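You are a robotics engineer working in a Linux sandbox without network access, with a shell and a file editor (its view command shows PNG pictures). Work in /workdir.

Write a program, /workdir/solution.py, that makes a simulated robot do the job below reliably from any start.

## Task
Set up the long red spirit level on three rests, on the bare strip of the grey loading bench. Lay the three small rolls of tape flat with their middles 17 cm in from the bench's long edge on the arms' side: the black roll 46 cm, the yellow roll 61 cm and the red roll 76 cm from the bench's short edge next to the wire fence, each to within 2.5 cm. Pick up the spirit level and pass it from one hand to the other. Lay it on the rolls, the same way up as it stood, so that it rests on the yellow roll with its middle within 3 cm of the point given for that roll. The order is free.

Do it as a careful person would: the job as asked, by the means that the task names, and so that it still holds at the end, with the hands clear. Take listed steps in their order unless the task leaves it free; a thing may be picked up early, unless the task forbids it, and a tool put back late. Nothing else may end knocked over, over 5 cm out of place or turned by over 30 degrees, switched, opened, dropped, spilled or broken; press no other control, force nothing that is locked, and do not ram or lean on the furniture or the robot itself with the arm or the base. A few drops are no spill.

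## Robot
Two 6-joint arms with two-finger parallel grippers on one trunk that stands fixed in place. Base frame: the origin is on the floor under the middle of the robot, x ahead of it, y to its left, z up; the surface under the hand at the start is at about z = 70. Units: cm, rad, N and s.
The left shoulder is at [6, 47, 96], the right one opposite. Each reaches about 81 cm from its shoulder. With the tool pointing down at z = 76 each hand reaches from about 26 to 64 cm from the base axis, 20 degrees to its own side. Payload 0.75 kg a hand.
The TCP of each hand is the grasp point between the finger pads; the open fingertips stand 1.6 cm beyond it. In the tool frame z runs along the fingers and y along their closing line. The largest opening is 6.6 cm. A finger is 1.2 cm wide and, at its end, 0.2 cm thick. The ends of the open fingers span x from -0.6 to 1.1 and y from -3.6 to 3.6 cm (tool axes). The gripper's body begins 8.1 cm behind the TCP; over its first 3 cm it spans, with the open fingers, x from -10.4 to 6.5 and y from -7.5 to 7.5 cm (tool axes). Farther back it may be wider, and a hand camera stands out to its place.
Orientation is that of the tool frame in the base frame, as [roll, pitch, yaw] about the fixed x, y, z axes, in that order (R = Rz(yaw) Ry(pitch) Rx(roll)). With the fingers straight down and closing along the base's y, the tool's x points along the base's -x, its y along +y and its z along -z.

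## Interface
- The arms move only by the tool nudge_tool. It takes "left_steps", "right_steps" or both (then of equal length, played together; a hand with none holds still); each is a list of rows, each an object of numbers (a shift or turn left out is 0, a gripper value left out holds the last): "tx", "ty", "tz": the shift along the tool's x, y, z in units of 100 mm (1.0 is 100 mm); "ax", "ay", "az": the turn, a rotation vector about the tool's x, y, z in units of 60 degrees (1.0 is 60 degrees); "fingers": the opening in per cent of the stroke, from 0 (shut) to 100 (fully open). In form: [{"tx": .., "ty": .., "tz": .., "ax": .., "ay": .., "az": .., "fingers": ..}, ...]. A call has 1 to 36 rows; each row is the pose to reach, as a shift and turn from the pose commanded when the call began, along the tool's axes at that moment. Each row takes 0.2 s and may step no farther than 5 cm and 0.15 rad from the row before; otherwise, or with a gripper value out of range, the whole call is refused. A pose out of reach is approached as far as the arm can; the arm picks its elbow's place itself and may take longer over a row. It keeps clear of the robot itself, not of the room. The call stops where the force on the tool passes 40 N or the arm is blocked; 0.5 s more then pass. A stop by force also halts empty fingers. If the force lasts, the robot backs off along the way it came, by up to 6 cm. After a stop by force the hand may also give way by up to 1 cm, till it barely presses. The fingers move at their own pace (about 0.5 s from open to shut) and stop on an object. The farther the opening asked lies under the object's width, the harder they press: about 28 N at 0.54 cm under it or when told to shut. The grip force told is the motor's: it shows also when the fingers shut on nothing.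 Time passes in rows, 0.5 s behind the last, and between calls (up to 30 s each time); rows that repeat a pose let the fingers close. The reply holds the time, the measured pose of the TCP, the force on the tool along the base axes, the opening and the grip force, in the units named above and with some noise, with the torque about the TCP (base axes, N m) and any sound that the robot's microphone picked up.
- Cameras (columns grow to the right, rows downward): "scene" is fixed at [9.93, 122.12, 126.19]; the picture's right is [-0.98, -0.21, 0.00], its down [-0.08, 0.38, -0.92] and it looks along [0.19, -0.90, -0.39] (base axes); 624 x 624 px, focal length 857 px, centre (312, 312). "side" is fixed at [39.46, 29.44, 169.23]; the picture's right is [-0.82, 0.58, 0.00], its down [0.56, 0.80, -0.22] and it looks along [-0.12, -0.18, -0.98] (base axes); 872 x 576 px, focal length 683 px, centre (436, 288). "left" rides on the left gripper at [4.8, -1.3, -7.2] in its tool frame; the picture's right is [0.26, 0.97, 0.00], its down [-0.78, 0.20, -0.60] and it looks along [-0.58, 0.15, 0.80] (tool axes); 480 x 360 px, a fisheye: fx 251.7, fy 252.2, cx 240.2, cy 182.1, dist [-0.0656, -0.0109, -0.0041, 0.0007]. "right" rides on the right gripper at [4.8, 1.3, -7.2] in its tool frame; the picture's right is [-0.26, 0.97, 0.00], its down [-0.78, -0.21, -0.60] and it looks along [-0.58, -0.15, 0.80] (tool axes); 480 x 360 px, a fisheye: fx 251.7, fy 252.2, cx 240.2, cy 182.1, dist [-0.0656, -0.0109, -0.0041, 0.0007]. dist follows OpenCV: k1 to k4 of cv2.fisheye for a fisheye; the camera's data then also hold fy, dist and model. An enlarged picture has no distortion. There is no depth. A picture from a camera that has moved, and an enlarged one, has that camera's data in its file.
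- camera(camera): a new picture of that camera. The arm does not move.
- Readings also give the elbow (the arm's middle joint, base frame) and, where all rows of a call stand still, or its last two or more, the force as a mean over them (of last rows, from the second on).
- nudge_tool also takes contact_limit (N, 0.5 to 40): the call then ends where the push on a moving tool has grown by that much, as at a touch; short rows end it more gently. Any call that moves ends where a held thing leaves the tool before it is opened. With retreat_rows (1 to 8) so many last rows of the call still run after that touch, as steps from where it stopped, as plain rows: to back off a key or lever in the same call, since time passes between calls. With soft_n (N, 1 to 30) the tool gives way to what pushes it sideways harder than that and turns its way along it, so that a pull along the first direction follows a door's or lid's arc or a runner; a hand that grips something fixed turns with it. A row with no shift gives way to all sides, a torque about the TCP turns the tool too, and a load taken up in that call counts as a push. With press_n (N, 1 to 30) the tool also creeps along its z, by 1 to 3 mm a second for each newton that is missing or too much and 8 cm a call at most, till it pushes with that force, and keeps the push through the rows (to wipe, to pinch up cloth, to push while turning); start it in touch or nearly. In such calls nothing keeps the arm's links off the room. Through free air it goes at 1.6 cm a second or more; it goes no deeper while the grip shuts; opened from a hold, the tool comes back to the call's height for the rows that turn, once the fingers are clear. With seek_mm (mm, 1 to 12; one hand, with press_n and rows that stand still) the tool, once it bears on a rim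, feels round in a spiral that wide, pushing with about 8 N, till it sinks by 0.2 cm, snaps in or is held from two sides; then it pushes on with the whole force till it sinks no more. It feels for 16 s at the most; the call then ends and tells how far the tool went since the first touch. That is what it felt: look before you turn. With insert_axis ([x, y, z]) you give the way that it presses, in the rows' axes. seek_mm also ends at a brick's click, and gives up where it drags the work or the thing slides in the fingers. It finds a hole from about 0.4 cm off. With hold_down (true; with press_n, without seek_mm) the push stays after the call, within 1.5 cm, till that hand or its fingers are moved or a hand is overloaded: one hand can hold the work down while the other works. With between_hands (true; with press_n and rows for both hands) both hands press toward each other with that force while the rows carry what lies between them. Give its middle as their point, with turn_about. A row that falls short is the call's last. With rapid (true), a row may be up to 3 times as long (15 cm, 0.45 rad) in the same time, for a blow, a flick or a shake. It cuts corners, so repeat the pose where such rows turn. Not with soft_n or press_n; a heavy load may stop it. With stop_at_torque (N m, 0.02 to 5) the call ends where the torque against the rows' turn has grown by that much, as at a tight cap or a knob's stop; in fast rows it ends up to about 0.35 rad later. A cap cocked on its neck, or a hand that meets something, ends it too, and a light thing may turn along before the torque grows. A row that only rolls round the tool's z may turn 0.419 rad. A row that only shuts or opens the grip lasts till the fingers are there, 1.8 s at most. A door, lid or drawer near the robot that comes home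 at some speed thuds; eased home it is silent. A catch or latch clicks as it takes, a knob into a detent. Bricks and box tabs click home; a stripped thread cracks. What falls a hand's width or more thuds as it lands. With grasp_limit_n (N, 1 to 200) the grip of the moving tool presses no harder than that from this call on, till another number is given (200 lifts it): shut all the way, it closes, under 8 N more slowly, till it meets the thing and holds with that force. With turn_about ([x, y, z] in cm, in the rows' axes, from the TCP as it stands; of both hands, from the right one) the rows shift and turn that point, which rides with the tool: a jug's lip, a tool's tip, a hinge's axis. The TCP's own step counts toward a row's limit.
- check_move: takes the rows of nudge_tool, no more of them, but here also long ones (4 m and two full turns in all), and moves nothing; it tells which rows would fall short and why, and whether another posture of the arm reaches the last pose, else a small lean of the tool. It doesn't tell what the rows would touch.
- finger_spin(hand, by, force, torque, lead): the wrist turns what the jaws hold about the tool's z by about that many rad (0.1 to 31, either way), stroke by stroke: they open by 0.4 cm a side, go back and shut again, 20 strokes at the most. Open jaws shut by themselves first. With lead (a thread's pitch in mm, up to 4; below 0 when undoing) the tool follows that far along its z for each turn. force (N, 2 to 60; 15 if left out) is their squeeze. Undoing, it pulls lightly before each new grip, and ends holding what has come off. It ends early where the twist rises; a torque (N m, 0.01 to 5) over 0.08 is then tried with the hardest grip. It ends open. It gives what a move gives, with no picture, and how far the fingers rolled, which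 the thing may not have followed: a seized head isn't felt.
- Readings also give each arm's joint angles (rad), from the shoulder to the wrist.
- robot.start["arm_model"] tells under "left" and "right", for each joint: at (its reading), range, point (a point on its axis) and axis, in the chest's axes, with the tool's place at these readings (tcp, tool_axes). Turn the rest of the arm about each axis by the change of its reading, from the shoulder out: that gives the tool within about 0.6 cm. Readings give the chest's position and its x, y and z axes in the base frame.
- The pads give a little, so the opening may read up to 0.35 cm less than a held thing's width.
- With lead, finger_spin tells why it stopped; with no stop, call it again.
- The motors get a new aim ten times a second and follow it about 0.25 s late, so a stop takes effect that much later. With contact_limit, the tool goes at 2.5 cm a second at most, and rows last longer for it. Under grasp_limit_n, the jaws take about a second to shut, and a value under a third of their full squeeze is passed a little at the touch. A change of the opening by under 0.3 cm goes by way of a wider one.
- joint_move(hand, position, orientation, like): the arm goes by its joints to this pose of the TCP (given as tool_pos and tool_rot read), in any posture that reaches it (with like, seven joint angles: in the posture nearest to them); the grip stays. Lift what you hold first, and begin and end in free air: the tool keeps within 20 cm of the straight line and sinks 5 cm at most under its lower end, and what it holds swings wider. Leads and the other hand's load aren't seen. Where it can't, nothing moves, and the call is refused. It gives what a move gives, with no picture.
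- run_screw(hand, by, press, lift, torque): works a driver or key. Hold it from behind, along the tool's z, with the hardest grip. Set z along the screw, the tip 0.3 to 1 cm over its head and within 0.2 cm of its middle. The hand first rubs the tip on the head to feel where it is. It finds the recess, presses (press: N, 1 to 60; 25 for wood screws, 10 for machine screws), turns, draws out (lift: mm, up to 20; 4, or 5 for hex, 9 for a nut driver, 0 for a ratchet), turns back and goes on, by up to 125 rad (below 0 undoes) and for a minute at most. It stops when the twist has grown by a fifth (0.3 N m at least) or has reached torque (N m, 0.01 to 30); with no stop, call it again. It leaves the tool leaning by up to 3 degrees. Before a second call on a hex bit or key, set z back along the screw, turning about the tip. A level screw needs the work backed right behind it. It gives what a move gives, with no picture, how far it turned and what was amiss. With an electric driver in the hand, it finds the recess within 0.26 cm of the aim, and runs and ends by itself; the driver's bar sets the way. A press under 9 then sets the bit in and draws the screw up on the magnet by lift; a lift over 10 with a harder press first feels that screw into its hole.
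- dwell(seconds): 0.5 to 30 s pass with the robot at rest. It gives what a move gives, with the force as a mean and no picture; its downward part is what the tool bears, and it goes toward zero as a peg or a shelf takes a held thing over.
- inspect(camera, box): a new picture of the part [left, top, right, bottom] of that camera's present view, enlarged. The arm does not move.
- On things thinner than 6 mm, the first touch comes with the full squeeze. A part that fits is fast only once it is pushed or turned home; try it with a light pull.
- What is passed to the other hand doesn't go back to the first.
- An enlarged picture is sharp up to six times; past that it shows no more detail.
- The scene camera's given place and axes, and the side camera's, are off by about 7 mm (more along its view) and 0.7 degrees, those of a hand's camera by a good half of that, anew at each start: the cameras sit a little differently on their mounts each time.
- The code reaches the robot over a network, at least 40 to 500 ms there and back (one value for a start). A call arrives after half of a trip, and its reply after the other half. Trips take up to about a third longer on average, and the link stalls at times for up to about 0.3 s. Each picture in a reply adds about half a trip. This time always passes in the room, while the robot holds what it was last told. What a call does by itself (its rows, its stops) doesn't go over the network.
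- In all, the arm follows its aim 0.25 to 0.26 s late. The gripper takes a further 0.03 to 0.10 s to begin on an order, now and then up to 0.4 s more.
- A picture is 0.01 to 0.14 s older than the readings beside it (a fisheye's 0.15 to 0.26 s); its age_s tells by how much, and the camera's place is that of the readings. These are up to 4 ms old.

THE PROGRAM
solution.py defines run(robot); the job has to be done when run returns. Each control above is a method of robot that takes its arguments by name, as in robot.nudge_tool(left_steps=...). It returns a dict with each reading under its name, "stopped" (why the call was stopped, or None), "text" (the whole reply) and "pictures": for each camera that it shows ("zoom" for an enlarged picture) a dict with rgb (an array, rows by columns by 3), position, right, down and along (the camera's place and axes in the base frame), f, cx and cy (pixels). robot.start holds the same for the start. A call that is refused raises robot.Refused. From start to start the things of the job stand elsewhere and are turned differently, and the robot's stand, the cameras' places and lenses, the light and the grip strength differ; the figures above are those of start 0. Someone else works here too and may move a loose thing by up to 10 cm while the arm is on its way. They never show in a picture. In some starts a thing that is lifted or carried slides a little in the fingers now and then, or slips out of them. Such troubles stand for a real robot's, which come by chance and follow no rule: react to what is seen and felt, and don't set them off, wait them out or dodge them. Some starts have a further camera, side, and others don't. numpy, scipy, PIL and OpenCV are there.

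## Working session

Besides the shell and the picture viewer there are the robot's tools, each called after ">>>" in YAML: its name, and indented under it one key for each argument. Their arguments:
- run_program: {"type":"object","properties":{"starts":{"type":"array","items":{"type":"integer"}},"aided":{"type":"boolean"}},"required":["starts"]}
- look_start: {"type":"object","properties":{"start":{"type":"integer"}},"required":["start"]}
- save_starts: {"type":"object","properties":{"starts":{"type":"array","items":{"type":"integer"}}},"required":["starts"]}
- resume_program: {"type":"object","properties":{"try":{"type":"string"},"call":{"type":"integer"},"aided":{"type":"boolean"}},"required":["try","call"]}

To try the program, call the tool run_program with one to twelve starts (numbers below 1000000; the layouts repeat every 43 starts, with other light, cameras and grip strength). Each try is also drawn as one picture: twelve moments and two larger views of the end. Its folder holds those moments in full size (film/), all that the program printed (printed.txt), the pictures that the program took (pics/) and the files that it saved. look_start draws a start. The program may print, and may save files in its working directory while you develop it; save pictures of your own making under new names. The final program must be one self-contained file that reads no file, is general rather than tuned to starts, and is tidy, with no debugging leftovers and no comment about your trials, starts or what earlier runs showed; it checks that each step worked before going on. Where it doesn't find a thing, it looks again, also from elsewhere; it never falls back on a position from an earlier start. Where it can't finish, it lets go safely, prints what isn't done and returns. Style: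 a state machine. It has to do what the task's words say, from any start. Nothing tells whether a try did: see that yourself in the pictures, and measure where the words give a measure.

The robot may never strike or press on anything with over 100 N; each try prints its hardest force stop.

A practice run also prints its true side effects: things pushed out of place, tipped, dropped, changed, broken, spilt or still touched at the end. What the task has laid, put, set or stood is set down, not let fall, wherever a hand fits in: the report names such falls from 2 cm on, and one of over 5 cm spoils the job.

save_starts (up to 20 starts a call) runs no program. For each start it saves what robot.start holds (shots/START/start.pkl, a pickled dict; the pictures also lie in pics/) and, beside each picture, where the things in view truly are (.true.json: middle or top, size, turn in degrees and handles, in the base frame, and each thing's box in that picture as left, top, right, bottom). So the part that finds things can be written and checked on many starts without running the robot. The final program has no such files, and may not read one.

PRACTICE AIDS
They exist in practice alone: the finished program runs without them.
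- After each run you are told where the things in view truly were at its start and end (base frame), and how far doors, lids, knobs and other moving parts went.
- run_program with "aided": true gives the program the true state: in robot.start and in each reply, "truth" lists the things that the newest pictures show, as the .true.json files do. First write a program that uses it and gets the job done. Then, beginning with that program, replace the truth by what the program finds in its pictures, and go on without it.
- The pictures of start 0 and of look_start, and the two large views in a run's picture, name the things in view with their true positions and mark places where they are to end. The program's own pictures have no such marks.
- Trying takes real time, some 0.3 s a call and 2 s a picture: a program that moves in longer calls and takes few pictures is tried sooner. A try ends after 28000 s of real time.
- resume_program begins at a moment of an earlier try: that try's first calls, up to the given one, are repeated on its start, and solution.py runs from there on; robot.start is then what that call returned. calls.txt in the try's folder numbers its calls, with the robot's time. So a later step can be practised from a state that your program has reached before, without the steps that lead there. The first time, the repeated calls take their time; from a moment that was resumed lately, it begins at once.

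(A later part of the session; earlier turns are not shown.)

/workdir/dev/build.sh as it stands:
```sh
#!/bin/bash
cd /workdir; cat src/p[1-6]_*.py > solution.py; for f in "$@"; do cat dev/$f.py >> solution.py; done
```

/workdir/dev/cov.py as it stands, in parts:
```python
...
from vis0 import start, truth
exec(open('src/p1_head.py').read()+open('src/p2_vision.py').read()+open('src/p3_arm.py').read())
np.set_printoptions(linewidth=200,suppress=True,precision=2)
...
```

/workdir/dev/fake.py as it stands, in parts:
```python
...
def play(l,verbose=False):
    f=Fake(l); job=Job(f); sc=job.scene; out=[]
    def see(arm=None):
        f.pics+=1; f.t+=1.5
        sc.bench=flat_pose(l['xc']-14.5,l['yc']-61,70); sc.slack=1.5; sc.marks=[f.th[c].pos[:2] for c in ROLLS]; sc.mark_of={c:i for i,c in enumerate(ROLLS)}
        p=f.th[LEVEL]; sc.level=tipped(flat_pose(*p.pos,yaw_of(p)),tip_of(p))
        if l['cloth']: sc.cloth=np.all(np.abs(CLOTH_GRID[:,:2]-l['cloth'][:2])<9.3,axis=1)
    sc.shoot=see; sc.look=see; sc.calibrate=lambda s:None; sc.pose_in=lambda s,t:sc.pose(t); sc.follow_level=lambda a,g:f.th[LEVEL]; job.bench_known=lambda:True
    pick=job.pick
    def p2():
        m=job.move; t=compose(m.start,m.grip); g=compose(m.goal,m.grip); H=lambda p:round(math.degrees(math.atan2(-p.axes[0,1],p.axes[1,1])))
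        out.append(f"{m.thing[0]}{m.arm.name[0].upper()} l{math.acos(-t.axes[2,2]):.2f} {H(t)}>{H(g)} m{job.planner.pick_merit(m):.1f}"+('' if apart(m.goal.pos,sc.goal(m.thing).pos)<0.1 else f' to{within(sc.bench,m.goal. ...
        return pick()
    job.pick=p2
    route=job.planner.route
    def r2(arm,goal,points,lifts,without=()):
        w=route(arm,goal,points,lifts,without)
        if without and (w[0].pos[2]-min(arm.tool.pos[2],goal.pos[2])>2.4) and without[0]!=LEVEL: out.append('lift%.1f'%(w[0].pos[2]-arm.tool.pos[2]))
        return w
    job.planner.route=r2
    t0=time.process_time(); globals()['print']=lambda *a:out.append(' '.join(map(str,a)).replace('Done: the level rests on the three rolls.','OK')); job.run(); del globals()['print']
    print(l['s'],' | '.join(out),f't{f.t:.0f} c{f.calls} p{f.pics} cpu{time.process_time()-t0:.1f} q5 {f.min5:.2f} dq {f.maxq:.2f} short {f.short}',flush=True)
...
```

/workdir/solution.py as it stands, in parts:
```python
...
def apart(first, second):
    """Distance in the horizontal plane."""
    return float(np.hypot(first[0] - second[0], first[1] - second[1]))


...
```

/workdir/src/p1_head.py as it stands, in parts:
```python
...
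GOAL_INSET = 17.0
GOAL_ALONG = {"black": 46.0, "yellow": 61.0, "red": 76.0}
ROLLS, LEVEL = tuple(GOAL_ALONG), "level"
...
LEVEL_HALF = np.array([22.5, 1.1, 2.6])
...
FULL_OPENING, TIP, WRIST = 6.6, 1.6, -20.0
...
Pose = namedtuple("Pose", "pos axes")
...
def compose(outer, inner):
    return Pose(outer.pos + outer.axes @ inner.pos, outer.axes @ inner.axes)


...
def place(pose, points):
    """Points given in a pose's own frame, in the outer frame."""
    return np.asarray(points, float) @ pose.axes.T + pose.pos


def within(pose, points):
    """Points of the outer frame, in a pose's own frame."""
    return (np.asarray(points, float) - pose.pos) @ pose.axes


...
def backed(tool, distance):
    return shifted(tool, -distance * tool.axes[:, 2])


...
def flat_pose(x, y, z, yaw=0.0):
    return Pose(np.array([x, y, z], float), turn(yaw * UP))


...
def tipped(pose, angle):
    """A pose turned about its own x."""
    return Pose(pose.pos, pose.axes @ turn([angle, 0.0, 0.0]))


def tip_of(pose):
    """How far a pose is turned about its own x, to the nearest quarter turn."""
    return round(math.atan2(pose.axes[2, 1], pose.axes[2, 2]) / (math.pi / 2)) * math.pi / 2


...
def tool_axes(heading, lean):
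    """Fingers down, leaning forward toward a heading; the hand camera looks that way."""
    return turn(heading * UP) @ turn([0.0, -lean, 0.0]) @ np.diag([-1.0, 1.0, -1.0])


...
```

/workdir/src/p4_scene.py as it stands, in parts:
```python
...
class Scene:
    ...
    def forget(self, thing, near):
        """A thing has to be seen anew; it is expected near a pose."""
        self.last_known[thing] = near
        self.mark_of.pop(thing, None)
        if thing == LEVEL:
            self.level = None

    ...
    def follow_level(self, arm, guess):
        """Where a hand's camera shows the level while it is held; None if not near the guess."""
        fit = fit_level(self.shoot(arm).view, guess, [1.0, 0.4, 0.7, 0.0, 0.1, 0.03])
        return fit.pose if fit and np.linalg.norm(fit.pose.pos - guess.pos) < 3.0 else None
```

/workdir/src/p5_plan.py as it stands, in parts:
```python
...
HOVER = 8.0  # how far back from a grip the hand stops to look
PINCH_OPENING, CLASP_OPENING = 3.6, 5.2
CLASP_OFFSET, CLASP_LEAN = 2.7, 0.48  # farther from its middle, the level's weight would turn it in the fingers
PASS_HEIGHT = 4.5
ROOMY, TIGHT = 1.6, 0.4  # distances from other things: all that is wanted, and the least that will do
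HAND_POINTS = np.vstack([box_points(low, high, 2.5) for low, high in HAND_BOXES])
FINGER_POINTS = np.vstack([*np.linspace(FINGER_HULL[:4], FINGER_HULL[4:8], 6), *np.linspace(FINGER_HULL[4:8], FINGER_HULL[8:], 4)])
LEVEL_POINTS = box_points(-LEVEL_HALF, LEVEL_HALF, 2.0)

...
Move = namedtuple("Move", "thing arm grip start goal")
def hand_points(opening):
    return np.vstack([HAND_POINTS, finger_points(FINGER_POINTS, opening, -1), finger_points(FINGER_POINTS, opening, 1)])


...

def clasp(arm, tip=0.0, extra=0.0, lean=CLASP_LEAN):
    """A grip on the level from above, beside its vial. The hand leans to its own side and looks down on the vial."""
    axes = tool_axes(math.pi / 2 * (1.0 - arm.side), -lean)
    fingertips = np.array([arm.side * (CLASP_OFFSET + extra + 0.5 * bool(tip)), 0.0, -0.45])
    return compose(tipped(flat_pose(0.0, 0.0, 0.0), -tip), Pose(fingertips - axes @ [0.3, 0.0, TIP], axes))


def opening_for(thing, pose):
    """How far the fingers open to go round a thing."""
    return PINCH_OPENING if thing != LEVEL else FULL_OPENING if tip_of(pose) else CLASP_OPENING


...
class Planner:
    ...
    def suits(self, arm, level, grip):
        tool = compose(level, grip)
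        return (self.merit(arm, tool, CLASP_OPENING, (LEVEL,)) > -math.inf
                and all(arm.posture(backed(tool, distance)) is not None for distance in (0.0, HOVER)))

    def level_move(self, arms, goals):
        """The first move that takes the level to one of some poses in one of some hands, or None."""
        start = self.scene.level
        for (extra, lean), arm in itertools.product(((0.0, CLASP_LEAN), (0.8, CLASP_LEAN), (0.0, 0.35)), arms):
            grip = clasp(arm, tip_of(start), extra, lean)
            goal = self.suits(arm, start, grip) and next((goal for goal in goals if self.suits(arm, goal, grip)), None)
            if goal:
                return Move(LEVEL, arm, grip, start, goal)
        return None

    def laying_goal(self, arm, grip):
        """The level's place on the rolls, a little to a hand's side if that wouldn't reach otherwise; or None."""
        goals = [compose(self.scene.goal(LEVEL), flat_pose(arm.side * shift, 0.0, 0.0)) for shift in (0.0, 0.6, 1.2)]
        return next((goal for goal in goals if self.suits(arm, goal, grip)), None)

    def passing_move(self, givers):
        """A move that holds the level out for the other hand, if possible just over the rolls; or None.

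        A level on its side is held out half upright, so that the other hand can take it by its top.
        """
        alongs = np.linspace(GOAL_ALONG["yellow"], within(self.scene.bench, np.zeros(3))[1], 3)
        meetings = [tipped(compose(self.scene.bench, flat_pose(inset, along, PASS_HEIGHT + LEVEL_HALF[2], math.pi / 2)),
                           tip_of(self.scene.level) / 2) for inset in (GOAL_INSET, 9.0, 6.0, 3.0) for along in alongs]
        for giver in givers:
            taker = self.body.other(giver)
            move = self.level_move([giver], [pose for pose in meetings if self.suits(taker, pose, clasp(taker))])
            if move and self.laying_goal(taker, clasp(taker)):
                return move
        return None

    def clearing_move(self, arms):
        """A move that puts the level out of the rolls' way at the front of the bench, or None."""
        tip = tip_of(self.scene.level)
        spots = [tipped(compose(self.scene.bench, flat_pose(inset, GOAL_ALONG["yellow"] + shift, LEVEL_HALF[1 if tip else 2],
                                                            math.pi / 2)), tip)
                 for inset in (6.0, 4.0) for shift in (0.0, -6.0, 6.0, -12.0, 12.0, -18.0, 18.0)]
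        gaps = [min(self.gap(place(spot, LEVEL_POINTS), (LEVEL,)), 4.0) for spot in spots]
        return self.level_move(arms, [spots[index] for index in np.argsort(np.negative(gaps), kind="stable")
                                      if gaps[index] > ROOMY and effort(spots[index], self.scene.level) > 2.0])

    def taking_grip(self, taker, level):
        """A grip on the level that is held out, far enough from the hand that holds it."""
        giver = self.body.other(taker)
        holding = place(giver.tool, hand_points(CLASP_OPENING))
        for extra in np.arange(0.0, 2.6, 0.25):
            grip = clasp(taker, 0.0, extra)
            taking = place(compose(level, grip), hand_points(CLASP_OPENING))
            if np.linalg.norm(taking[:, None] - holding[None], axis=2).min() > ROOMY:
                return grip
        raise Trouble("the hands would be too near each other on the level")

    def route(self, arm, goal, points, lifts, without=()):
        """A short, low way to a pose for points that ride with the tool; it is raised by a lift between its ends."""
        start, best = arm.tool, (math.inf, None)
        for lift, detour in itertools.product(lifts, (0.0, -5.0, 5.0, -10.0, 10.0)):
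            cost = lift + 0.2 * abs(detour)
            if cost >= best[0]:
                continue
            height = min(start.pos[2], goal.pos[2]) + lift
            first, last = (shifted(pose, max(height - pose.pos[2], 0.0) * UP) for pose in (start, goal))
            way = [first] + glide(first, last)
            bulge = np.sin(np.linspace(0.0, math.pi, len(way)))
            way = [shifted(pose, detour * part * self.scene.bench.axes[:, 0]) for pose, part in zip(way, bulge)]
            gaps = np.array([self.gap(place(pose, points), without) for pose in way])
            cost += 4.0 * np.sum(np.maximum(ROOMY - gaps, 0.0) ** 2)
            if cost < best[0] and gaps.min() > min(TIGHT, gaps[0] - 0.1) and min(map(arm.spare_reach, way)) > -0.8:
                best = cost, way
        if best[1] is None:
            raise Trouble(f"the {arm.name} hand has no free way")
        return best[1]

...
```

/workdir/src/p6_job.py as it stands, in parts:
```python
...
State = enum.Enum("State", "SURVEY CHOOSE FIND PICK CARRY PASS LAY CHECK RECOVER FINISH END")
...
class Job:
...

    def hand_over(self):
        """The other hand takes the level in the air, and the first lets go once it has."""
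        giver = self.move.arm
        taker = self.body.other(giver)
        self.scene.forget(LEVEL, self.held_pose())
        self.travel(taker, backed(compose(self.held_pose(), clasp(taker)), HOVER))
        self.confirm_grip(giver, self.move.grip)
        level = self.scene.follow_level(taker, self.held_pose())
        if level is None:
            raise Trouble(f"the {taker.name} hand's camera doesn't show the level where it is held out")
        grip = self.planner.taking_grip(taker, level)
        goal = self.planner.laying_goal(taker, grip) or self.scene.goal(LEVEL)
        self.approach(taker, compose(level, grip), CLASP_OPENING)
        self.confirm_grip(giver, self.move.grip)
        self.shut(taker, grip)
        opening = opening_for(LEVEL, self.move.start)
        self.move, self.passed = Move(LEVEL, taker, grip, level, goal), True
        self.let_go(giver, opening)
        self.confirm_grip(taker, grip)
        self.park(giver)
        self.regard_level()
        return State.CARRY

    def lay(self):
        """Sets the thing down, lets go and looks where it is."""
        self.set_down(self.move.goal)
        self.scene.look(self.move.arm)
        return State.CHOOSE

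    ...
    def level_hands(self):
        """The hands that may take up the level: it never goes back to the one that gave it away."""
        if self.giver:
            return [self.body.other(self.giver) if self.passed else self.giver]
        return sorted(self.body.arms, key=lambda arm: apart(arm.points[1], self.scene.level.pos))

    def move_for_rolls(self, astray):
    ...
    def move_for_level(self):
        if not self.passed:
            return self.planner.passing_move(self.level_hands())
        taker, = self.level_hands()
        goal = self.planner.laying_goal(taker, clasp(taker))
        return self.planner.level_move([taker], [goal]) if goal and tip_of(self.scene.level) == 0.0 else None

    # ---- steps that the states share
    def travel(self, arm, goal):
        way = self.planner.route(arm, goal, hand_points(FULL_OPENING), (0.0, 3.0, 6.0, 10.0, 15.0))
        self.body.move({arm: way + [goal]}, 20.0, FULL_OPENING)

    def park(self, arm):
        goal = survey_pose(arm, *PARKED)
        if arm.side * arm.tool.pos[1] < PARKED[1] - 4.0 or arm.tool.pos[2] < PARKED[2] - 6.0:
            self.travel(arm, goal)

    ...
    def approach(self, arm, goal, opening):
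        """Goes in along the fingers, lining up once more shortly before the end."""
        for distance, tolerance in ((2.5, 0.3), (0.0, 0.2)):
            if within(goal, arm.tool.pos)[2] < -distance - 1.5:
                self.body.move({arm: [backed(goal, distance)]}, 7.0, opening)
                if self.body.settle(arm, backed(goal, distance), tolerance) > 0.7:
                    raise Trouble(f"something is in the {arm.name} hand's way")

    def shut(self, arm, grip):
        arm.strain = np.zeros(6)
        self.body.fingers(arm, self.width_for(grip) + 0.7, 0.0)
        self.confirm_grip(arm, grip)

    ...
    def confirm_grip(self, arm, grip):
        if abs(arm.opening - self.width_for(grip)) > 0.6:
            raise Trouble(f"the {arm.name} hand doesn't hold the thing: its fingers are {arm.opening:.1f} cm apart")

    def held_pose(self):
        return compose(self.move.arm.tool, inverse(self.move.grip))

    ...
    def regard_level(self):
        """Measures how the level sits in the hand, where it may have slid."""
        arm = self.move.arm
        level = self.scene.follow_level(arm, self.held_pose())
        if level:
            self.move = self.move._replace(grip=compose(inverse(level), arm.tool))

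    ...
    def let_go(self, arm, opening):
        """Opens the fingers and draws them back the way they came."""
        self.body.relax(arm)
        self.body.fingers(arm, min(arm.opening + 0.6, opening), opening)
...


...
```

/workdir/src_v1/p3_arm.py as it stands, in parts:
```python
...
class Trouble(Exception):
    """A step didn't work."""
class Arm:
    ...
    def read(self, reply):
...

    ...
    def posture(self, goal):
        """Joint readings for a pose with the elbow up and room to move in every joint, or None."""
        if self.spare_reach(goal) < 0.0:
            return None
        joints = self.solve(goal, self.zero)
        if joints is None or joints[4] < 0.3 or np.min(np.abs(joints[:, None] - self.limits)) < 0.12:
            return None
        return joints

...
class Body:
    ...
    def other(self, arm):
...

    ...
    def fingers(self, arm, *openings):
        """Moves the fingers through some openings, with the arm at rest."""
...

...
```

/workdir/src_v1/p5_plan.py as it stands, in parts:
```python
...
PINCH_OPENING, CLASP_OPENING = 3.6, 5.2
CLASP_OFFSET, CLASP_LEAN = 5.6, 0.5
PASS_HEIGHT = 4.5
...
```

```bash
cd /workdir && python - <<'E'
def sub(f,a,b,n=1):
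    s=open(f).read(); assert s.count(a)>=1,(f,a); open(f,'w').write(s.replace(a,b) if n==0 else s.replace(a,b,n))
sub('src/p3_arm.py','self.limits)) < 0.12','self.limits)) < 0.08')
sub('src/p5_plan.py','''CLASP_OFFSET, CLASP_LEAN = 5.6, 0.5''' if False else '''CLASP_OFFSET, CLASP_LEAN = 2.7, 0.48  # farther from its middle, the level's weight would turn it in the fingers
PASS_HEIGHT = 4.5
''','''PASS_HEIGHT = 4.5
# Grips on the level, best first: distance from its middle, lean, height of the fingertips over its axis.
# Farther from the middle, its weight would turn it in the fingers.
CLASPS = ((2.7, 0.48, -0.45), (3.4, 0.48, -0.45), (2.7, 0.35, -0.45), (3.4, 0.57, 0.5), (4.1, 0.48, -0.45), (4.1, 0.57, 0.5))
''')
s=open('src/p5_plan.py').read()
a=s.index('def clasp('); b=s.index('def opening_for(')
s=s[:a]+'''def clasps(arm, tip=0.0):
    """Grips on the level from above, beside its vial. The hand leans to its own side and looks down on the vial."""
    grips = []
    for offset, lean, height in CLASPS:
        axes = tool_axes(math.pi / 2 * (1.0 - arm.side), -lean)
        fingertips = np.array([arm.side * (offset + 0.5), 0.0, -0.45] if tip else [arm.side * offset, 0.0, height])
        grips.append(compose(tipped(flat_pose(0.0, 0.0, 0.0), -tip), Pose(fingertips - axes @ [0.3, 0.0, TIP], axes)))
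    return grips


'''+s[b:]
a=s.index('    def level_move('); b=s.index('    def clearing_move(')
s=s[:a]+'''    def level_move(self, arms, goals):
        """The first move that takes the level to one of some poses in one of some hands, or None."""
        start = self.scene.level
        for arm in arms:
            for grip in clasps(arm, tip_of(start)):
                goal = self.suits(arm, start, grip) and next((goal for goal in goals if self.suits(arm, goal, grip)), None)
                if goal:
                    return Move(LEVEL, arm, grip, start, goal)
        return None

    def laying_moves(self, arm, start):
        """A hand's moves of the level onto the rolls, a little to its own side if it wouldn't reach otherwise."""
        goals = [compose(self.scene.goal(LEVEL), flat_pose(arm.side * shift, 0.0, 0.0)) for shift in (0.0, 0.6, 1.2)]
        for grip, goal in itertools.product(clasps(arm), goals):
            if self.suits(arm, goal, grip) and self.suits(arm, start, grip):
                yield Move(LEVEL, arm, grip, start, goal)

    def passing_move(self, givers):
        """A move that holds the level out for the other hand, if possible just over the rolls; or None.

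        A level on its side is held out half upright, so that the other hand can take it by its top.
        """
        alongs = np.linspace(GOAL_ALONG["yellow"], within(self.scene.bench, np.zeros(3))[1], 2)
        for inset, giver, along in itertools.product((GOAL_INSET, 9.0, 6.0, 3.0), givers, alongs):
            meeting = tipped(compose(self.scene.bench, flat_pose(inset, along, PASS_HEIGHT + LEVEL_HALF[2], math.pi / 2)),
                             tip_of(self.scene.level) / 2)
            move = self.level_move([giver], [meeting])
            if move and any(self.laying_moves(self.body.other(giver), meeting)):
                return move
        return None

    def taking_move(self, taker, level):
        """The move that takes the level from the other hand to the rolls, with room between the hands."""
        holding = place(self.body.other(taker).tool, hand_points(CLASP_OPENING))
        for move in self.laying_moves(taker, level):
            taking = place(compose(level, move.grip), hand_points(CLASP_OPENING))
            if np.linalg.norm(taking[:, None] - holding[None], axis=2).min() > ROOMY:
                return move
        raise Trouble(f"the {taker.name} hand can't take the level where it is held out")

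'''+s[b:]
a=s.index('    def taking_grip('); b=s.index('    def route(')
s=s[:a]+s[b:]
open('src/p5_plan.py','w').write(s)
s=open('src/p6_job.py').read()
a=s.index('    def hand_over('); b=s.index('    def lay(')
s=s[:a]+'''    def hand_over(self):
        """The other hand takes the level in the air, and the first lets go once it has."""
        giver = self.move.arm
        taker = self.body.other(giver)
        self.scene.forget(LEVEL, self.held_pose())
        self.travel(taker, backed(compose(self.held_pose(), self.planner.taking_move(taker, self.held_pose()).grip), HOVER))
        self.confirm_grip(giver, self.move.grip)
        level = self.scene.follow_level(taker, self.held_pose())
        if level is None:
            raise Trouble(f"the {taker.name} hand's camera doesn't show the level where it is held out")
        taking = self.planner.taking_move(taker, level)
        self.approach(taker, compose(level, taking.grip), CLASP_OPENING)
        self.confirm_grip(giver, self.move.grip)
        self.shut(taker, taking.grip)
        opening = opening_for(LEVEL, self.move.start)
        self.move, self.passed = taking, True
        self.let_go(giver, opening)
        self.confirm_grip(taker, taking.grip)
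        self.park(giver)
        self.regard_level()
        return State.CARRY

'''+s[b:]
s=s.replace('''        taker, = self.level_hands()
        goal = self.planner.laying_goal(taker, clasp(taker))
        return self.planner.level_move([taker], [goal]) if goal and tip_of(self.scene.level) == 0.0 else None
''','''        if tip_of(self.scene.level):
            return None
        return next(self.planner.laying_moves(self.body.other(self.giver), self.scene.level), None)
''')
open('src/p6_job.py','w').write(s)
sub('dev/fake.py',"    route=job.planner.route\n","""    lay=job.lay
    def l2():
        m=job.move
        if m.thing==LEVEL: t=compose(m.goal,m.grip); out.append(f"lay l{math.acos(-t.axes[2,2]):.2f} off{m.grip.pos[0]:.1f} shift{within(sc.goal(LEVEL),m.goal.pos)[0]:.1f} q2 {m.arm.joints[1]:.2f}")
        return lay()
    job.lay=l2
    route=job.planner.route
""")
E
python dev/fake.py 2>&1 | sed 's/ m6.6//g' | sed -E 's/[bry][LR] l[0-9.]+ -?[0-9]+>-?[0-9]+( m[0-9.]+)? \| //g' | cut -c1-200
```

```text
0 lR l0.48 -90>-90 off-3.7 q6 1.74 q5 0.53 | lay l0.48 off3.7 shift0.0 q2 0.80 | OK t186 c70 p22 cpu3.1 q5 0.30 dq 0.18 short 0
1 lR l0.35 -90>-90 off-3.5 q6 2.03 q5 0.34 | lay l0.48 off4.4 shift0.0 q2 0.77 | OK t183 c70 p22 cpu3.9 q5 0.33 dq 0.19 short 0
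2 lR l0.48 -90>-90 off-3.7 q6 1.64 q5 0.46 | lay l0.48 off3.7 shift0.0 q2 1.06 | OK t182 c70 p22 cpu3.3 q5 0.46 dq 0.21 short 0
3 lL l0.48 90>90 off3.7 q6 0.78 q5 0.41 | lay l0.48 off-3.7 shift0.0 q2 1.03 | OK t180 c69 p22 cpu3.6 q5 0.41 dq 0.22 short 0
4 lR l0.48 -90>-90 off-3.7 q6 1.57 q5 0.43 | lay l0.48 off3.7 shift0.0 q2 0.80 | OK t181 c70 p22 cpu3.8 q5 0.42 dq 0.20 short 0
5 lR l0.48 -90>-90 off-3.7 q6 1.37 q5 0.46 | lay l0.48 off3.7 shift0.0 q2 1.06 | OK t182 c70 p22 cpu3.8 q5 0.46 dq 0.21 short 0
6 lR l0.57 -90>-90 off-5.2 q6 1.13 q5 0.48 | lay l0.48 off3.7 shift0.0 q2 0.94 | OK t186 c71 p22 cpu2.8 q5 0.48 dq 0.22 short 0
7 lL l0.48 90>90 off3.7 q6 1.71 q5 0.50 | lay l0.48 off-3.7 shift0.0 q2 1.06 | OK t182 c70 p22 cpu2.6 q5 0.40 dq 0.21 short 0
8 lR l0.48 -90>-90 off-3.7 q6 1.55 q5 0.31 | lay l0.48 off3.7 shift0.0 q2 0.78 | OK t180 c70 p22 cpu3.4 q5 0.30 dq 0.17 short 0
9 lR l0.48 -90>-90 off-3.7 q6 1.47 q5 0.35 | lay l0.48 off3.7 shift0.0 q2 1.03 | OK t183 c69 p22 cpu2.3 q5 0.35 dq 0.22 short 0
10 lL l0.48 90>90 off3.7 q6 1.67 q5 0.46 | lay l0.48 off-3.7 shift0.0 q2 1.06 | OK t181 c70 p22 cpu2.3 q5 0.35 dq 0.21 short 0
11 lR l0.48 -90>-90 off-3.7 q6 1.47 q5 0.40 | lay l0.48 off3.7 shift0.0 q2 0.90 | OK t180 c70 p22 cpu2.7 q5 0.36 dq 0.20 short 0
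12 lR l0.48 -90>-90 off-3.7 q6 1.56 q5 0.52 | lay l0.57 off5.2 shift1.2 q2 1.08 | OK t180 c69 p22 cpu2.2 q5 0.49 dq 0.29 short 0
13 lL l0.48 90>90 off3.7 q6 1.44 q5 0.42 | lay l0.48 off-3.7 shift0.0 q2 1.03 | OK t186 c71 p22 cpu3.0 q5 0.37 dq 0.22 short 0
14 lR l0.48 -90>-90 off-3.7 q6 1.40 q5 0.39 | lay l0.48 off3.7 shift0.0 q2 1.03 | OK t182 c69 p22 cpu3.5 q5 0.30 dq 0.34 short 0
15 lL l0.48 90>90 off3.7 q6 1.26 q5 0.39 | lay l0.48 off-3.7 shift0.0 q2 0.90 | OK t184 c71 p22 cpu2.9 q5 0.39 dq 0.20 short 0
16 lL l0.48 90>90 off3.7 q6 1.49 q5 0.33 | lay l0.48 off-3.7 shift0.0 q2 0.78 | OK t182 c70 p22 cpu2.4 q5 0.32 dq 0.23 short 0
17 lR l0.48 -90>-90 off-3.7 q6 1.29 q5 0.39 | lay l0.48 off3.7 shift0.0 q2 0.90 | OK t183 c70 p22 cpu2.9 q5 0.38 dq 0.18 short 0
18 lL l0.48 90>90 off3.7 q6 1.43 q5 0.39 | lay l0.48 off-3.7 shift0.0 q2 0.90 | OK t176 c69 p22 cpu2.7 q5 0.39 dq 0.18 short 0
19 lR l0.48 -90>-90 off-3.7 q6 1.68 q5 0.34 | lay l0.48 off3.7 shift0.0 q2 0.78 | OK t180 c69 p22 cpu2.7 q5 0.34 dq 0.27 short 0
20 lR l0.48 -90>-90 off-3.7 q6 1.51 q5 0.42 | lay l0.48 off3.7 shift0.0 q2 0.90 | OK t181 c70 p22 cpu3.3 q5 0.42 dq 0.18 short 0
21 yR l0.45 67>37 to[14. 58.  0.] | lL l0.48 90>90 off3.7 q6 1.80 q5 0.53 | lay l0.57 off-5.2 shift-0.6 q2 1.10 | OK t209 c82 p24 cpu4.0 q5 0.45 dq 0.32 short 0
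22 lR l0.48 -90>-90 off-3.7 q6 1.48 q5 0.40 | lay l0.48 off3.7 shift0.0 q2 0.80 | OK t181 c70 p22 cpu2.7 q5 0.34 dq 0.22 short 0
23 lL l0.48 90>90 off3.7 q6 1.44 q5 0.43 | lay l0.48 off-3.7 shift0.0 q2 1.03 | OK t182 c70 p22 cpu2.4 q5 0.31 dq 0.27 short 0
24 lL l0.48 90>90 off3.7 q6 0.90 q5 0.32 | lay l0.48 off-3.7 shift0.0 q2 0.89 | OK t181 c69 p22 cpu3.6 q5 0.30 dq 0.19 short 0
25 yR l0.45 41>37 to[14. 58.  0.] | lL l0.48 90>90 off3.7 q6 1.21 q5 0.49 | lay l0.57 off-5.2 shift-1.2 q2 1.08 | OK t207 c82 p24 cpu3.7 q5 0.49 dq 0.29 short 0
26 lL l0.48 90>90 off3.7 q6 1.64 q5 0.51 | lay l0.48 off-3.7 shift0.0 q2 1.06 | OK t185 c71 p22 cpu2.8 q5 0.50 dq 0.21 short 0
27 lL l0.48 90>90 off3.7 q6 1.09 q5 0.31 | lay l0.48 off-3.7 shift0.0 q2 0.89 | OK t180 c69 p22 cpu3.6 q5 0.31 dq 0.19 short 0
28 lR l0.48 -90>-90 off-3.7 q6 1.71 q5 0.48 | lay l0.57 off5.2 shift1.2 q2 1.08 | OK t185 c70 p22 cpu2.9 q5 0.36 dq 0.29 short 0
29 lL l0.48 90>90 off3.7 q6 0.89 q5 0.34 | lay l0.48 off-3.7 shift0.0 q2 0.89 | OK t183 c70 p22 cpu3.0 q5 0.33 dq 0.19 short 0
30 lR l0.48 -90>-90 off-3.7 q6 1.79 q5 0.49 | lay l0.57 off5.2 shift1.2 q2 1.08 | OK t184 c70 p22 cpu3.5 q5 0.49 dq 0.29 short 0
31 lR l0.48 -90>-90 off-3.7 q6 1.46 q5 0.48 | lay l0.57 off5.2 shift1.2 q2 1.08 | OK t184 c70 p22 cpu3.1 q5 0.47 dq 0.29 short 0
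32 lL l0.48 90>90 off3.7 q6 1.28 q5 0.39 | lay l0.48 off-3.7 shift0.0 q2 0.90 | OK t186 c71 p22 cpu3.4 q5 0.39 dq 0.18 short 0
33 lL l0.35 90>90 off3.5 q6 1.89 q5 0.32 | lay l0.48 off-4.4 shift0.0 q2 0.77 | OK t183 c70 p22 cpu3.4 q5 0.31 dq 0.23 short 0
34 lR l0.57 -90>-90 off-4.5 q6 0.72 q5 0.36 | lay l0.48 off3.7 shift0.0 q2 0.78 | OK t182 c70 p22 cpu3.5 q5 0.35 dq 0.20 short 0
35 lR l0.48 -90>-90 off-3.7 q6 1.31 q5 0.36 | lay l0.48 off3.7 shift0.0 q2 0.90 | OK t184 c70 p22 cpu3.0 q5 0.36 dq 0.18 short 0
36 lR l0.48 -90>-90 off-3.7 q6 1.18 q5 0.38 | lay l0.48 off3.7 shift0.0 q2 0.90 | OK t178 c69 p22 cpu2.4 q5 0.38 dq 0.18 short 0
37 lR l0.48 -90>-90 off-3.7 q6 1.71 q5 0.55 | lay l0.48 off3.7 shift0.0 q2 1.06 | OK t179 c69 p22 cpu2.6 q5 0.54 dq 0.21 short 0
38 lL l0.48 90>90 off3.7 q6 1.26 q5 0.31 | lay l0.48 off-3.7 shift0.0 q2 0.78 | OK t176 c69 p22 cpu3.6 q5 0.30 dq 0.17 short 0
39 lR l0.48 -90>-90 off-3.7 q6 1.71 q5 0.38 | lay l0.48 off3.7 shift0.0 q2 0.89 | OK t181 c70 p22 cpu2.7 q5 0.30 dq 0.20 short 0
40 lR l0.48 -90>-90 off-3.7 q6 0.51 q5 0.39 | lay l0.48 off3.7 shift0.0 q2 0.89 | OK t185 c70 p22 cpu3.2 q5 0.36 dq 0.19 short 0
41 lR l0.48 -90>-90 m6.2 off-3.7 q6 1.30 q5 0.52 | lay l0.48 off3.7 shift0.0 q2 1.03 | OK t181 c69 p22 cpu2.4 q5 0.38 dq 0.22 short 0
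42 lL l0.48 90>90 off3.7 q6 1.59 q5 0.39 | lay l0.48 off-3.7 shift0.0 q2 0.90 | OK t185 c71 p22 cpu2.9 q5 0.39 dq 0.20 short 0
```

```bash
cd /workdir && python - <<'E'
def sub(f,a,b,n=1):
    s=open(f).read(); assert s.count(a)>=1,(f,a); open(f,'w').write(s.replace(a,b) if n==0 else s.replace(a,b,n))
sub('src/p6_job.py','''        """The hands that may take up the level: it never goes back to the one that gave it away."""
        if self.giver:
            return [self.body.other(self.giver) if self.passed else self.giver]
        return sorted(self.body.arms, key=lambda arm: apart(arm.points[1], self.scene.level.pos))
''','''        """The hands that may take up the level, best first: near it, and with the other hand near its place.

        It never goes back to the hand that gave it away.
        """
        if self.giver:
            return [self.body.other(self.giver) if self.passed else self.giver]
        level, goal = self.scene.level.pos, self.scene.goal(LEVEL).pos
        return sorted(self.body.arms, key=lambda arm: apart(arm.points[1], level) - 2.5 * apart(arm.points[1], goal))
''')
E
python dev/fake.py 0 3 6 12 13 21 23 24 25 27 28 29 30 31 34 39 40 41 2>&1 | sed 's/ m6.6//g' | sed -E 's/[bry][LR] l[0-9.]+ -?[0-9]+>-?[0-9]+( m[0-9.]+)? \| //g' | cut -c1-200; dev/build.sh rec trace; cp solution.py dev/sol_009.py
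```

```text
0 lR l0.48 -90>-90 off-3.7 q6 1.74 q5 0.53 | lay l0.48 off3.7 shift0.0 q2 0.80 | OK t186 c70 p22 cpu3.6 q5 0.30 dq 0.18 short 0
3 lL l0.48 90>90 off3.7 q6 0.78 q5 0.41 | lay l0.48 off-3.7 shift0.0 q2 1.03 | OK t180 c69 p22 cpu3.8 q5 0.41 dq 0.22 short 0
6 lR l0.57 -90>-90 off-5.2 q6 1.13 q5 0.48 | lay l0.48 off3.7 shift0.0 q2 0.94 | OK t186 c71 p22 cpu2.8 q5 0.48 dq 0.22 short 0
12 lL l0.57 90>90 off5.2 q6 1.87 q5 0.58 | lay l0.48 off-3.7 shift0.0 q2 0.94 | OK t182 c70 p22 cpu2.5 q5 0.49 dq 0.21 short 0
13 lR l0.48 -90>-90 off-3.7 q6 2.11 q5 0.54 | lay l0.48 off3.7 shift0.0 q2 0.80 | OK t182 c70 p22 cpu3.2 q5 0.37 dq 0.21 short 0
21 yR l0.45 67>37 to[14. 58.  0.] | lR l0.57 -90>-90 off-5.2 q6 1.56 q5 0.51 | lay l0.48 off3.7 shift0.0 q2 0.94 | OK t211 c83 p24 cpu4.4 q5 0.45 dq 0.21 short 0
23 lR l0.48 -90>-90 off-3.7 q6 2.13 q5 0.57 | lay l0.48 off3.7 shift0.0 q2 0.80 | OK t179 c69 p22 cpu2.5 q5 0.31 dq 0.27 short 0
24 lL l0.48 90>90 off3.7 q6 0.90 q5 0.32 | lay l0.48 off-3.7 shift0.0 q2 0.89 | OK t181 c69 p22 cpu3.8 q5 0.30 dq 0.19 short 0
25 yR l0.45 41>37 to[14. 58.  0.] | lL l0.48 90>90 off3.7 q6 1.21 q5 0.49 | lay l0.57 off-5.2 shift-1.2 q2 1.08 | OK t207 c82 p24 cpu3.9 q5 0.49 dq 0.29 short 0
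27 lR l0.48 -90>-90 off-3.7 q6 2.24 q5 0.44 | lay l0.48 off3.7 shift0.0 q2 0.70 | OK t181 c70 p22 cpu3.8 q5 0.33 dq 0.20 short 0
28 lL l0.57 90>90 off5.2 q6 1.61 q5 0.48 | lay l0.48 off-3.7 shift0.0 q2 0.94 | OK t188 c71 p22 cpu2.9 q5 0.36 dq 0.22 short 0
29 lL l0.48 90>90 off3.7 q6 0.89 q5 0.34 | lay l0.48 off-3.7 shift0.0 q2 0.89 | OK t183 c70 p22 cpu2.5 q5 0.33 dq 0.19 short 0
30 lL l0.57 90>90 off5.2 q6 1.53 q5 0.47 | lay l0.48 off-3.7 shift0.0 q2 0.94 | OK t186 c71 p22 cpu2.9 q5 0.47 dq 0.21 short 0
31 lL l0.57 90>90 off5.2 q6 1.91 q5 0.55 | lay l0.48 off-3.7 shift0.0 q2 0.94 | OK t187 c71 p22 cpu2.8 q5 0.48 dq 0.22 short 0
34 lR l0.57 -90>-90 off-4.5 q6 0.72 q5 0.36 | lay l0.48 off3.7 shift0.0 q2 0.78 | OK t182 c70 p22 cpu3.6 q5 0.35 dq 0.20 short 0
39 lL l0.48 90>90 off3.7 q6 1.81 q5 0.39 | lay l0.48 off-3.7 shift0.0 q2 0.70 | OK t179 c69 p22 cpu2.7 q5 0.30 dq 0.20 short 0
40 lR l0.48 -90>-90 off-3.7 q6 0.51 q5 0.39 | lay l0.48 off3.7 shift0.0 q2 0.89 | OK t185 c70 p22 cpu3.1 q5 0.36 dq 0.19 short 0
41 lR l0.48 -90>-90 m6.2 off-3.7 q6 1.30 q5 0.52 | lay l0.48 off3.7 shift0.0 q2 1.03 | OK t181 c69 p22 cpu2.4 q5 0.38 dq 0.22 short 0
```

>>> run_program:
  starts: [3,0,25,34]
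  aided: true

```text
start 3: the program ran to its end; ended at 141 s after 82 calls; force stops 0; side effects: none; picture: runs/009_start3/film.png
truly, at the start (base frame, cm): insulating tape middle [43.3, 27.5, 70.9], turned 159.0 degrees; loading bench bare strip top [44.5, 5.0, 70.0], turned 90.0 degrees; insulating tape middle [40.2, -27.7, 70.9], turned 105.0 degrees; insulating tape middle [41.0, 2.3, 70.9], turned -73.0 degrees; spirit level middle [31.2, 18.8, 72.6], turned 90.0 degrees; battery cell middle [73.2, 23.8, 84.7], turned 90.0 degrees; battery cell middle [73.3, 36.2, 84.7], turned 90.0 degrees; microfibre cloth middle [44.7, 51.8, 70.3], its own corners [[35.5, 61.6, 70.3], [34.9, 43.0, 70.3], [53.5, 42.4, 70.3], [54.1, 60.9, 70.3]], 100% lying open; battery cell middle [73.2, 11.3, 84.7], turned 90.0 degrees; battery cell middle [73.3, 48.6, 84.7], turned 90.0 degrees; battery cell middle [73.3, -13.6, 84.7], turned 90.0 degrees; battery cell middle [73.3, -1.2, 84.7], turned 90.0 degrees; battery cell middle [73.3, -26.1, 84.7], turned 90.0 degrees
truly, at the end (base frame, cm): insulating tape middle [47.2, 19.9, 70.9], turned 158.0 degrees; loading bench bare strip top [44.5, 5.0, 70.0], turned 90.0 degrees; insulating tape middle [34.2, -31.8, 70.9], turned 117.0 degrees; insulating tape middle [47.3, 4.9, 70.9], turned -49.0 degrees; spirit level middle [31.2, 18.8, 72.6], turned 90.0 degrees; microfibre cloth middle [44.7, 51.8, 70.3], its own corners [[35.5, 61.6, 70.3], [34.9, 43.0, 70.3], [53.5, 42.4, 70.3], [54.1, 60.9, 70.3]], 100% lying open; battery cell middle [73.3, 36.2, 84.7], turned 90.0 degrees; battery cell middle [73.3, 48.6, 84.7], turned 90.0 degrees; battery cell middle [73.3, -38.5, 84.7], turned 90.0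 degrees
PICK: the right hand doesn't hold the thing: its fingers are 0.0 cm apart
No hand can make the next move.
Not done: the black roll is not in its place; the level is not in its place; the level has not been passed

start 0: the program ran to its end; ended at 261 s after 156 calls; force stops 0; side effects: none; picture: runs/009_start0/film.png
truly, at the start (base frame, cm): insulating tape middle [35.0, 41.7, 70.9], turned -38.0 degrees; loading bench bare strip top [44.5, 5.0, 70.0], turned 90.0 degrees; insulating tape middle [49.1, -17.2, 70.9], turned -33.0 degrees; insulating tape middle [48.7, 3.3, 70.9], turned -11.0 degrees; spirit level middle [39.6, -2.3, 72.6], turned 90.0 degrees; battery cell middle [73.2, 23.7, 84.7], turned 90.0 degrees; battery cell middle [73.3, 36.2, 84.7], turned 90.0 degrees; microfibre cloth middle [44.8, 51.8, 70.4], its own corners [[35.5, 61.5, 70.3], [35.7, 43.6, 73.0], [53.5, 42.3, 70.3], [54.1, 60.8, 70.3]], 100% lying open; battery cell middle [73.3, -13.6, 84.7], turned 90.0 degrees; battery cell middle [73.3, -1.2, 84.7], turned 90.0 degrees; battery cell middle [73.2, 11.3, 84.7], turned 90.0 degrees; battery cell middle [73.3, -26.2, 84.7], turned 90.0 degrees; battery cell middle [73.3, 48.6, 84.7], turned 90.0 degrees
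truly, at the end (base frame, cm): insulating tape middle [47.2, 20.0, 70.9], turned -37.0 degrees; loading bench bare strip top [44.5, 5.0, 70.0], turned 90.0 degrees; insulating tape middle [47.1, -9.8, 70.9], turned -30.0 degrees; insulating tape middle [47.3, 4.9, 70.9], turned -26.0 degrees; spirit level middle [47.3, 5.0, 74.5], turned 90.0 degrees; microfibre cloth middle [44.7, 51.7, 70.3], its own corners [[35.5, 61.5, 70.3], [34.9, 43.0, 70.3], [53.5, 42.3, 70.3], [54.1, 60.8, 70.3]], 100% lying open; battery cell middle [73.3, -38.6, 84.7], turned 90.0 degrees
PICK: something is in the right hand's way
Done: the level rests on the three rolls.

start 25: the program ran to its end; ended at 276 s after 179 calls; force stops 3, the hardest at 40 N; side effects: none; picture: runs/009_start25/film.png
truly, at the start (base frame, cm): insulating tape middle [59.5, 26.5, 70.9], turned 19.0 degrees; loading bench bare strip top [49.5, 5.0, 70.0], turned 90.0 degrees; insulating tape middle [50.5, -15.1, 70.9], turned 25.0 degrees; insulating tape middle [54.0, -5.6, 70.9], turned 76.0 degrees; spirit level middle [38.5, 15.0, 72.6], turned 90.0 degrees; battery cell middle [78.2, 23.7, 84.7], turned 90.0 degrees; battery cell middle [78.2, 11.3, 84.7], turned 90.0 degrees
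truly, at the end (base frame, cm): insulating tape middle [52.1, 19.8, 70.9], turned 16.0 degrees; loading bench bare strip top [49.5, 5.0, 70.0], turned 90.0 degrees; insulating tape middle [52.3, -10.0, 70.9], turned 55.0 degrees; insulating tape middle [51.8, 4.9, 70.9], turned 71.0 degrees; spirit level middle [39.1, 15.5, 72.6], turned 90.0 degrees; microfibre cloth middle [49.8, 51.8, 70.3], its own corners [[40.5, 61.6, 70.3], [39.9, 43.0, 70.3], [58.5, 42.3, 70.3], [59.1, 60.9, 70.3]], 100% lying open
CARRY: the move was stopped: stopped in row 3 (right hand): the force on the tool passed its limit at 40 N (the readings are from after the stop); the commanded pose is now the measured one
CARRY: the move was stopped: stopped in row 4 (right hand): the force on the tool passed its limit at 40 N (the readings are from after the stop); the commanded pose is now the measured one
RECOVER: the move was stopped: stopped in row 2 (right hand): the force on the tool passed its limit at 40 N (the readings are from after the stop); the commanded pose is now the measured one
No hand can make the next move.
Not done: the level is not in its place; the level has not been passed

start 34: the program ran to its end; ended at 220 s after 142 calls; force stops 0; side effects: none; picture: runs/009_start34/film.png
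truly, at the start (base frame, cm): insulating tape middle [38.8, 30.7, 70.9], turned 54.0 degrees; loading bench bare strip top [39.5, 0.0, 70.0], turned 90.0 degrees; insulating tape middle [38.9, -25.9, 70.9], turned 148.0 degrees; insulating tape middle [34.2, -9.4, 70.9], turned -69.0 degrees; spirit level middle [25.9, -7.9, 72.6], turned 90.0 degrees; battery cell middle [68.3, -18.6, 84.7], turned 90.0 degrees; battery cell middle [68.3, -6.2, 84.7], turned 90.0 degrees; battery cell middle [68.2, 18.7, 84.7], turned 90.0 degrees; battery cell middle [68.3, -31.2, 84.7], turned 90.0 degrees; battery cell middle [68.2, 6.3, 84.7], turned 90.0 degrees; battery cell middle [68.3, 31.2, 84.7], turned 90.0 degrees; microfibre cloth middle [39.8, 46.8, 70.3], its own corners [[30.5, 56.6, 70.3], [29.9, 38.0, 70.3], [48.5, 37.3, 70.3], [49.1, 55.9, 70.3]], 100% lying open; battery cell middle [68.3, -43.6, 84.7], turned 90.0 degrees; battery cell middle [68.3, 43.6, 84.7], turned 90.0 degrees
truly, at the end (base frame, cm): insulating tape middle [42.1, 15.2, 70.9], turned 43.0 degrees; loading bench bare strip top [39.5, 0.0, 70.0], turned 90.0 degrees; insulating tape middle [42.1, -14.6, 70.9], turned 157.0 degrees; insulating tape middle [41.9, 0.2, 70.9], turned -68.0 degrees; spirit level middle [42.2, 0.4, 74.5], turned 90.0 degrees; microfibre cloth middle [39.8, 46.8, 70.3], its own corners [[30.5, 56.6, 70.3], [29.9, 38.0, 70.3], [48.5, 37.3, 70.3], [49.1, 55.9, 70.3]], 100% lying open; battery cell middle [68.3, -43.6, 84.7], turned 90.0 degrees; battery cell middle [68.3, 43.6, 84.7], turned 90.0 degrees; battery cell middle [68.3, -31.2, 84.7], turned 90.0 degrees; battery cell middle [68.3, 31.2, 84.7], turned 90.0 degrees; battery cell middle [68.3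, -18.6, 84.7], turned 90.0 degrees
Done: the level rests on the three rolls.
```

```bash
cd /workdir; echo ---3; cut -c1-250 runs/009_start3/notes.txt | sed -n 1,22p; tail -5 runs/009_start3/notes.txt | cut -c1-250; echo ---25; grep -n -v '^\[[0-9]*\]    look' runs/009_start25/notes.txt | cut -c1-230 | sed -n '/level /,$p' | head -70
```

```text
---3
[30] t32 SURVEY -> CHOOSE bench[ 30.05 -55.74  70.  ] 0.45 edges[9, 2] b[ 40.  -27.3  70. ] y[40.5  2.7 70. ] r[42.6 28.  70. ] l[30.7 19.2 72.5] left[ 0.8 -0.1  0.5 -2.8  1.1 -1.1] right[-1.3  0.  -0.2  4.4  1.4 -2.6] T[43.3,27.5,70.9] T[40.2,-27.7,
[30] t32 CHOOSE -> PICK black right lean0.10 h30>43 from[ 40.  -27.3  70. ] to[46.7 -9.6 70. ] merit6.6 
[33]    look right b[ 40.  -27.4  70. ]  [0] | T[43.3,27.5,70.9] T[40.2,-27.7,70.9] T[41.0,2.3,70.9] L[31.2,18.8,72.6] y90.0 t0
[36]    settle [-0.13 -0.   -0.17] strain [ 0.2  -0.02  0.64]
[39]    settle [ 0.07 -0.05 -0.02] strain [-0.08  0.02  0.4 ]
[40] pick TROUBLE the right hand doesn't hold the thing: its fingers are 0.0 cm apart
[46]    look right b[ 34.  -31.6  70. ]  [0] | T[43.3,27.5,70.9] T[34.2,-31.8,70.9] T[41.0,2.3,70.9] L[31.2,18.8,72.6] y90.0 t0
[46] t70 RECOVER -> CHOOSE  T[43.3,27.5,70.9] T[34.2,-31.8,70.9] T[41.0,2.3,70.9] L[31.2,18.8,72.6] y90.0 t0
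[46] t70 CHOOSE -> PICK red left lean0.10 h-27>-33 from[42.6 28.  70. ] to[46.4 20.4 70. ] merit6.6 
[50]    look left r[42.6 27.9 70. ]  [] | T[43.3,27.5,70.9] T[34.2,-31.8,70.9] T[41.0,2.3,70.9] L[31.2,18.8,72.6] y90.0 t0
[51]    settle [ 0.06 -0.12 -0.05] strain [ 0.44 -0.26  0.39]
[52]    settle [0.12 0.05 0.04] strain [ 0.45 -0.26  0.34]
[53] t84 PICK -> CARRY w1.33 F27.1 held[43.  27.9 70. ] T[43.7,27.4,71.0] tilt1 T[34.2,-31.8,70.9] T[41.0,2.3,70.9] L[31.2,18.8,72.6] y90.0 t0
[55]    settle [-0.22  0.05 -0.01] strain [ 0.41 -0.11  0.64]
[56] t89 CARRY -> LAY w1.33 F27.8 held[46.6 20.3 73. ] T[47.2,19.8,74.1] tilt1 T[34.2,-31.8,70.9] T[41.0,2.3,70.9] L[31.2,18.8,72.6] y90.0 t0
[57]    settle [ 0.16 -0.02 -0.17] strain [ 0.21 -0.13 -0.01]
[58]    settle [ 0.12 -0.09  0.11] strain [ 0.07 -0.09 -0.13]
[64]    look left r[46.6 20.2 70. ]  [] | T[47.2,19.9,70.9] T[34.2,-31.8,70.9] T[41.0,2.3,70.9] L[31.2,18.8,72.6] y90.0 t0
[64] t100 LAY -> CHOOSE  T[47.2,19.9,70.9] T[34.2,-31.8,70.9] T[41.0,2.3,70.9] L[31.2,18.8,72.6] y90.0 t0
[64] t100 CHOOSE -> PICK yellow left lean0.10 h-52>-34 from[40.5  2.6 70. ] to[46.6  5.4 70. ] merit6.6 
[67]    look left y[40.4  2.7 70. ] r[46.6 20.3 70. ]  [] | T[47.2,19.9,70.9] T[34.2,-31.8,70.9] T[41.0,2.3,70.9] L[31.2,18.8,72.6] y90.0 t0
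[68]    settle [-0.14  0.13 -0.16] strain [-0.06 -0.26  0.24]
[75]    settle [0.08 0.01 0.18] strain [ 0.22 -0.14  0.07]
[81]    look left y[46.7  5.2 70. ] r[46.6 20.3 70. ]  [] | T[47.2,19.9,70.9] T[34.2,-31.8,70.9] T[47.3,4.9,70.9] L[31.2,18.8,72.6] y90.0 t0
[81] t126 LAY -> CHOOSE  T[47.2,19.9,70.9] T[34.2,-31.8,70.9] T[47.3,4.9,70.9] L[31.2,18.8,72.6] y90.0 t0
[81] t126 CHOOSE -> FINISH  
[82] t140 FINISH -> END bench[ 29.98 -55.73  70.  ] 0.36 edges[11, 2] b[ 34.  -31.6  70. ] y[46.7  5.2 70. ] r[46.6 20.3 70. ] l[30.7 19.2 72.5] left[ 0.7  0.   0.5 -2.7  0.8 -1.3] right[-1.3 -0.1 -0.3  4.3  1.5 -2.5] T[47.2,19.9,70.9] T[34.2,-31.8,7
---25
46:[116] t182 CHOOSE -> PICK level right lean0.57 h-90>-90 from[39.3 15.3 72.6] to[52.5  5.1 77.1] merit6.4 
48:[121]    settle [ 0.05  0.1  -0.13] strain [-0.81  0.49  0.83]
49:[123]    settle [-0.02  0.05  0.02] strain [-0.77  0.4   0.78]
51:[126]    settle [ 0.06  0.14 -0.09] strain [-0.75  0.42  0.79]
52:[127] t202 PICK -> CARRY w2.16 F32.6 held[38.9 15.4 72.4] T[52.1,19.8,70.9] T[52.3,-10.0,70.9] T[51.8,4.9,70.9] L[38.6,15.0,72.6] y90.0 t0
53:[129]    settle [-0.15 -0.47 -1.32] strain [0.33 0.7  2.56]
54:[130] STOPPED stopped in row 3 (right hand): the force on the tool passed its limit at 40 N (the readings are from after the stop); the commanded pose is now the measured one
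55:[130] carry TROUBLE the move was stopped: stopped in row 3 (right hand): the force on the tool passed its limit at 40 N (the readings are from after the stop); the commanded pose is now the measured one
56:[133]    settle [-0.13 -0.13 -0.68] strain [0.59 0.52 3.03]
57:[137]    settle [0.22 0.01 0.48] strain [0.45 0.06 0.96]
58:[140]    settle [0.32 0.39 0.89] strain [-0.25 -0.9  -1.38]
60:[146] t227 RECOVER -> CHOOSE  T[52.1,19.8,70.9] T[52.3,-10.0,70.9] T[51.8,4.9,70.9] L[38.7,15.0,72.6] y90.0 t0
61:[146] t227 CHOOSE -> PICK level right lean0.57 h-90>-90 from[39.2 15.2 72.6] to[52.6  5.1 77.1] merit6.5 
63:[151]    settle [0.12 0.07 0.09] strain [ 0.11 -0.42 -0.38]
64:[153]    settle [ 0.07  0.03 -0.17] strain [ 0.13 -0.42 -0.39]
66:[156]    settle [0.04 0.14 0.07] strain [ 0.13 -0.48 -0.42]
67:[157] t242 PICK -> CARRY w2.16 F33.0 held[39.2 15.5 72.7] T[52.1,19.8,70.9] T[52.3,-10.0,70.9] T[51.8,4.9,70.9] L[38.8,15.1,72.6] y90.0 t0
68:[160] STOPPED stopped in row 4 (right hand): the force on the tool passed its limit at 40 N (the readings are from after the stop); the commanded pose is now the measured one
69:[160] settle TROUBLE the move was stopped: stopped in row 4 (right hand): the force on the tool passed its limit at 40 N (the readings are from after the stop); the commanded pose is now the measured one
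70:[160] carry TROUBLE the move was stopped: stopped in row 4 (right hand): the force on the tool passed its limit at 40 N (the readings are from after the stop); the commanded pose is now the measured one
71:[162]    settle [-0.21 -0.34 -1.2 ] strain [0.43 0.59 2.3 ]
72:[164] STOPPED stopped in row 2 (right hand): the force on the tool passed its limit at 40 N (the readings are from after the stop); the commanded pose is now the measured one
73:[164] recover TROUBLE the move was stopped: stopped in row 2 (right hand): the force on the tool passed its limit at 40 N (the readings are from after the stop); the commanded pose is now the measured one
74:[166]    settle [-0.27 -0.4  -1.24] strain [0.37 0.52 2.26]
75:[170]    settle [0.05 0.04 0.15] strain [0.06 0.14 0.62]
76:[172]    settle [0.39 0.63 1.11] strain [-0.18 -0.51 -1.07]
78:[178] t270 RECOVER -> CHOOSE  T[52.1,19.8,70.9] T[52.3,-10.0,70.9] T[51.8,4.9,70.9] L[39.1,15.5,72.6] y90.0 t0
79:[178] t270 CHOOSE -> FINISH  
80:[179] t276 FINISH -> END bench[ 35.4 -55.9  70. ] -0.15 edges[18, 1] b[52.7 -9.9 70. ] y[52.3  5.  70. ] r[52.5 20.  70. ] l[39.6 15.6 72.6] left[ 1.1  0.5 -0.8 -3.4 -0.7  0.5] right[-1.  -0.2 -0.3  2.4  0.1  0.8] T[52.1,19.8,7
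```

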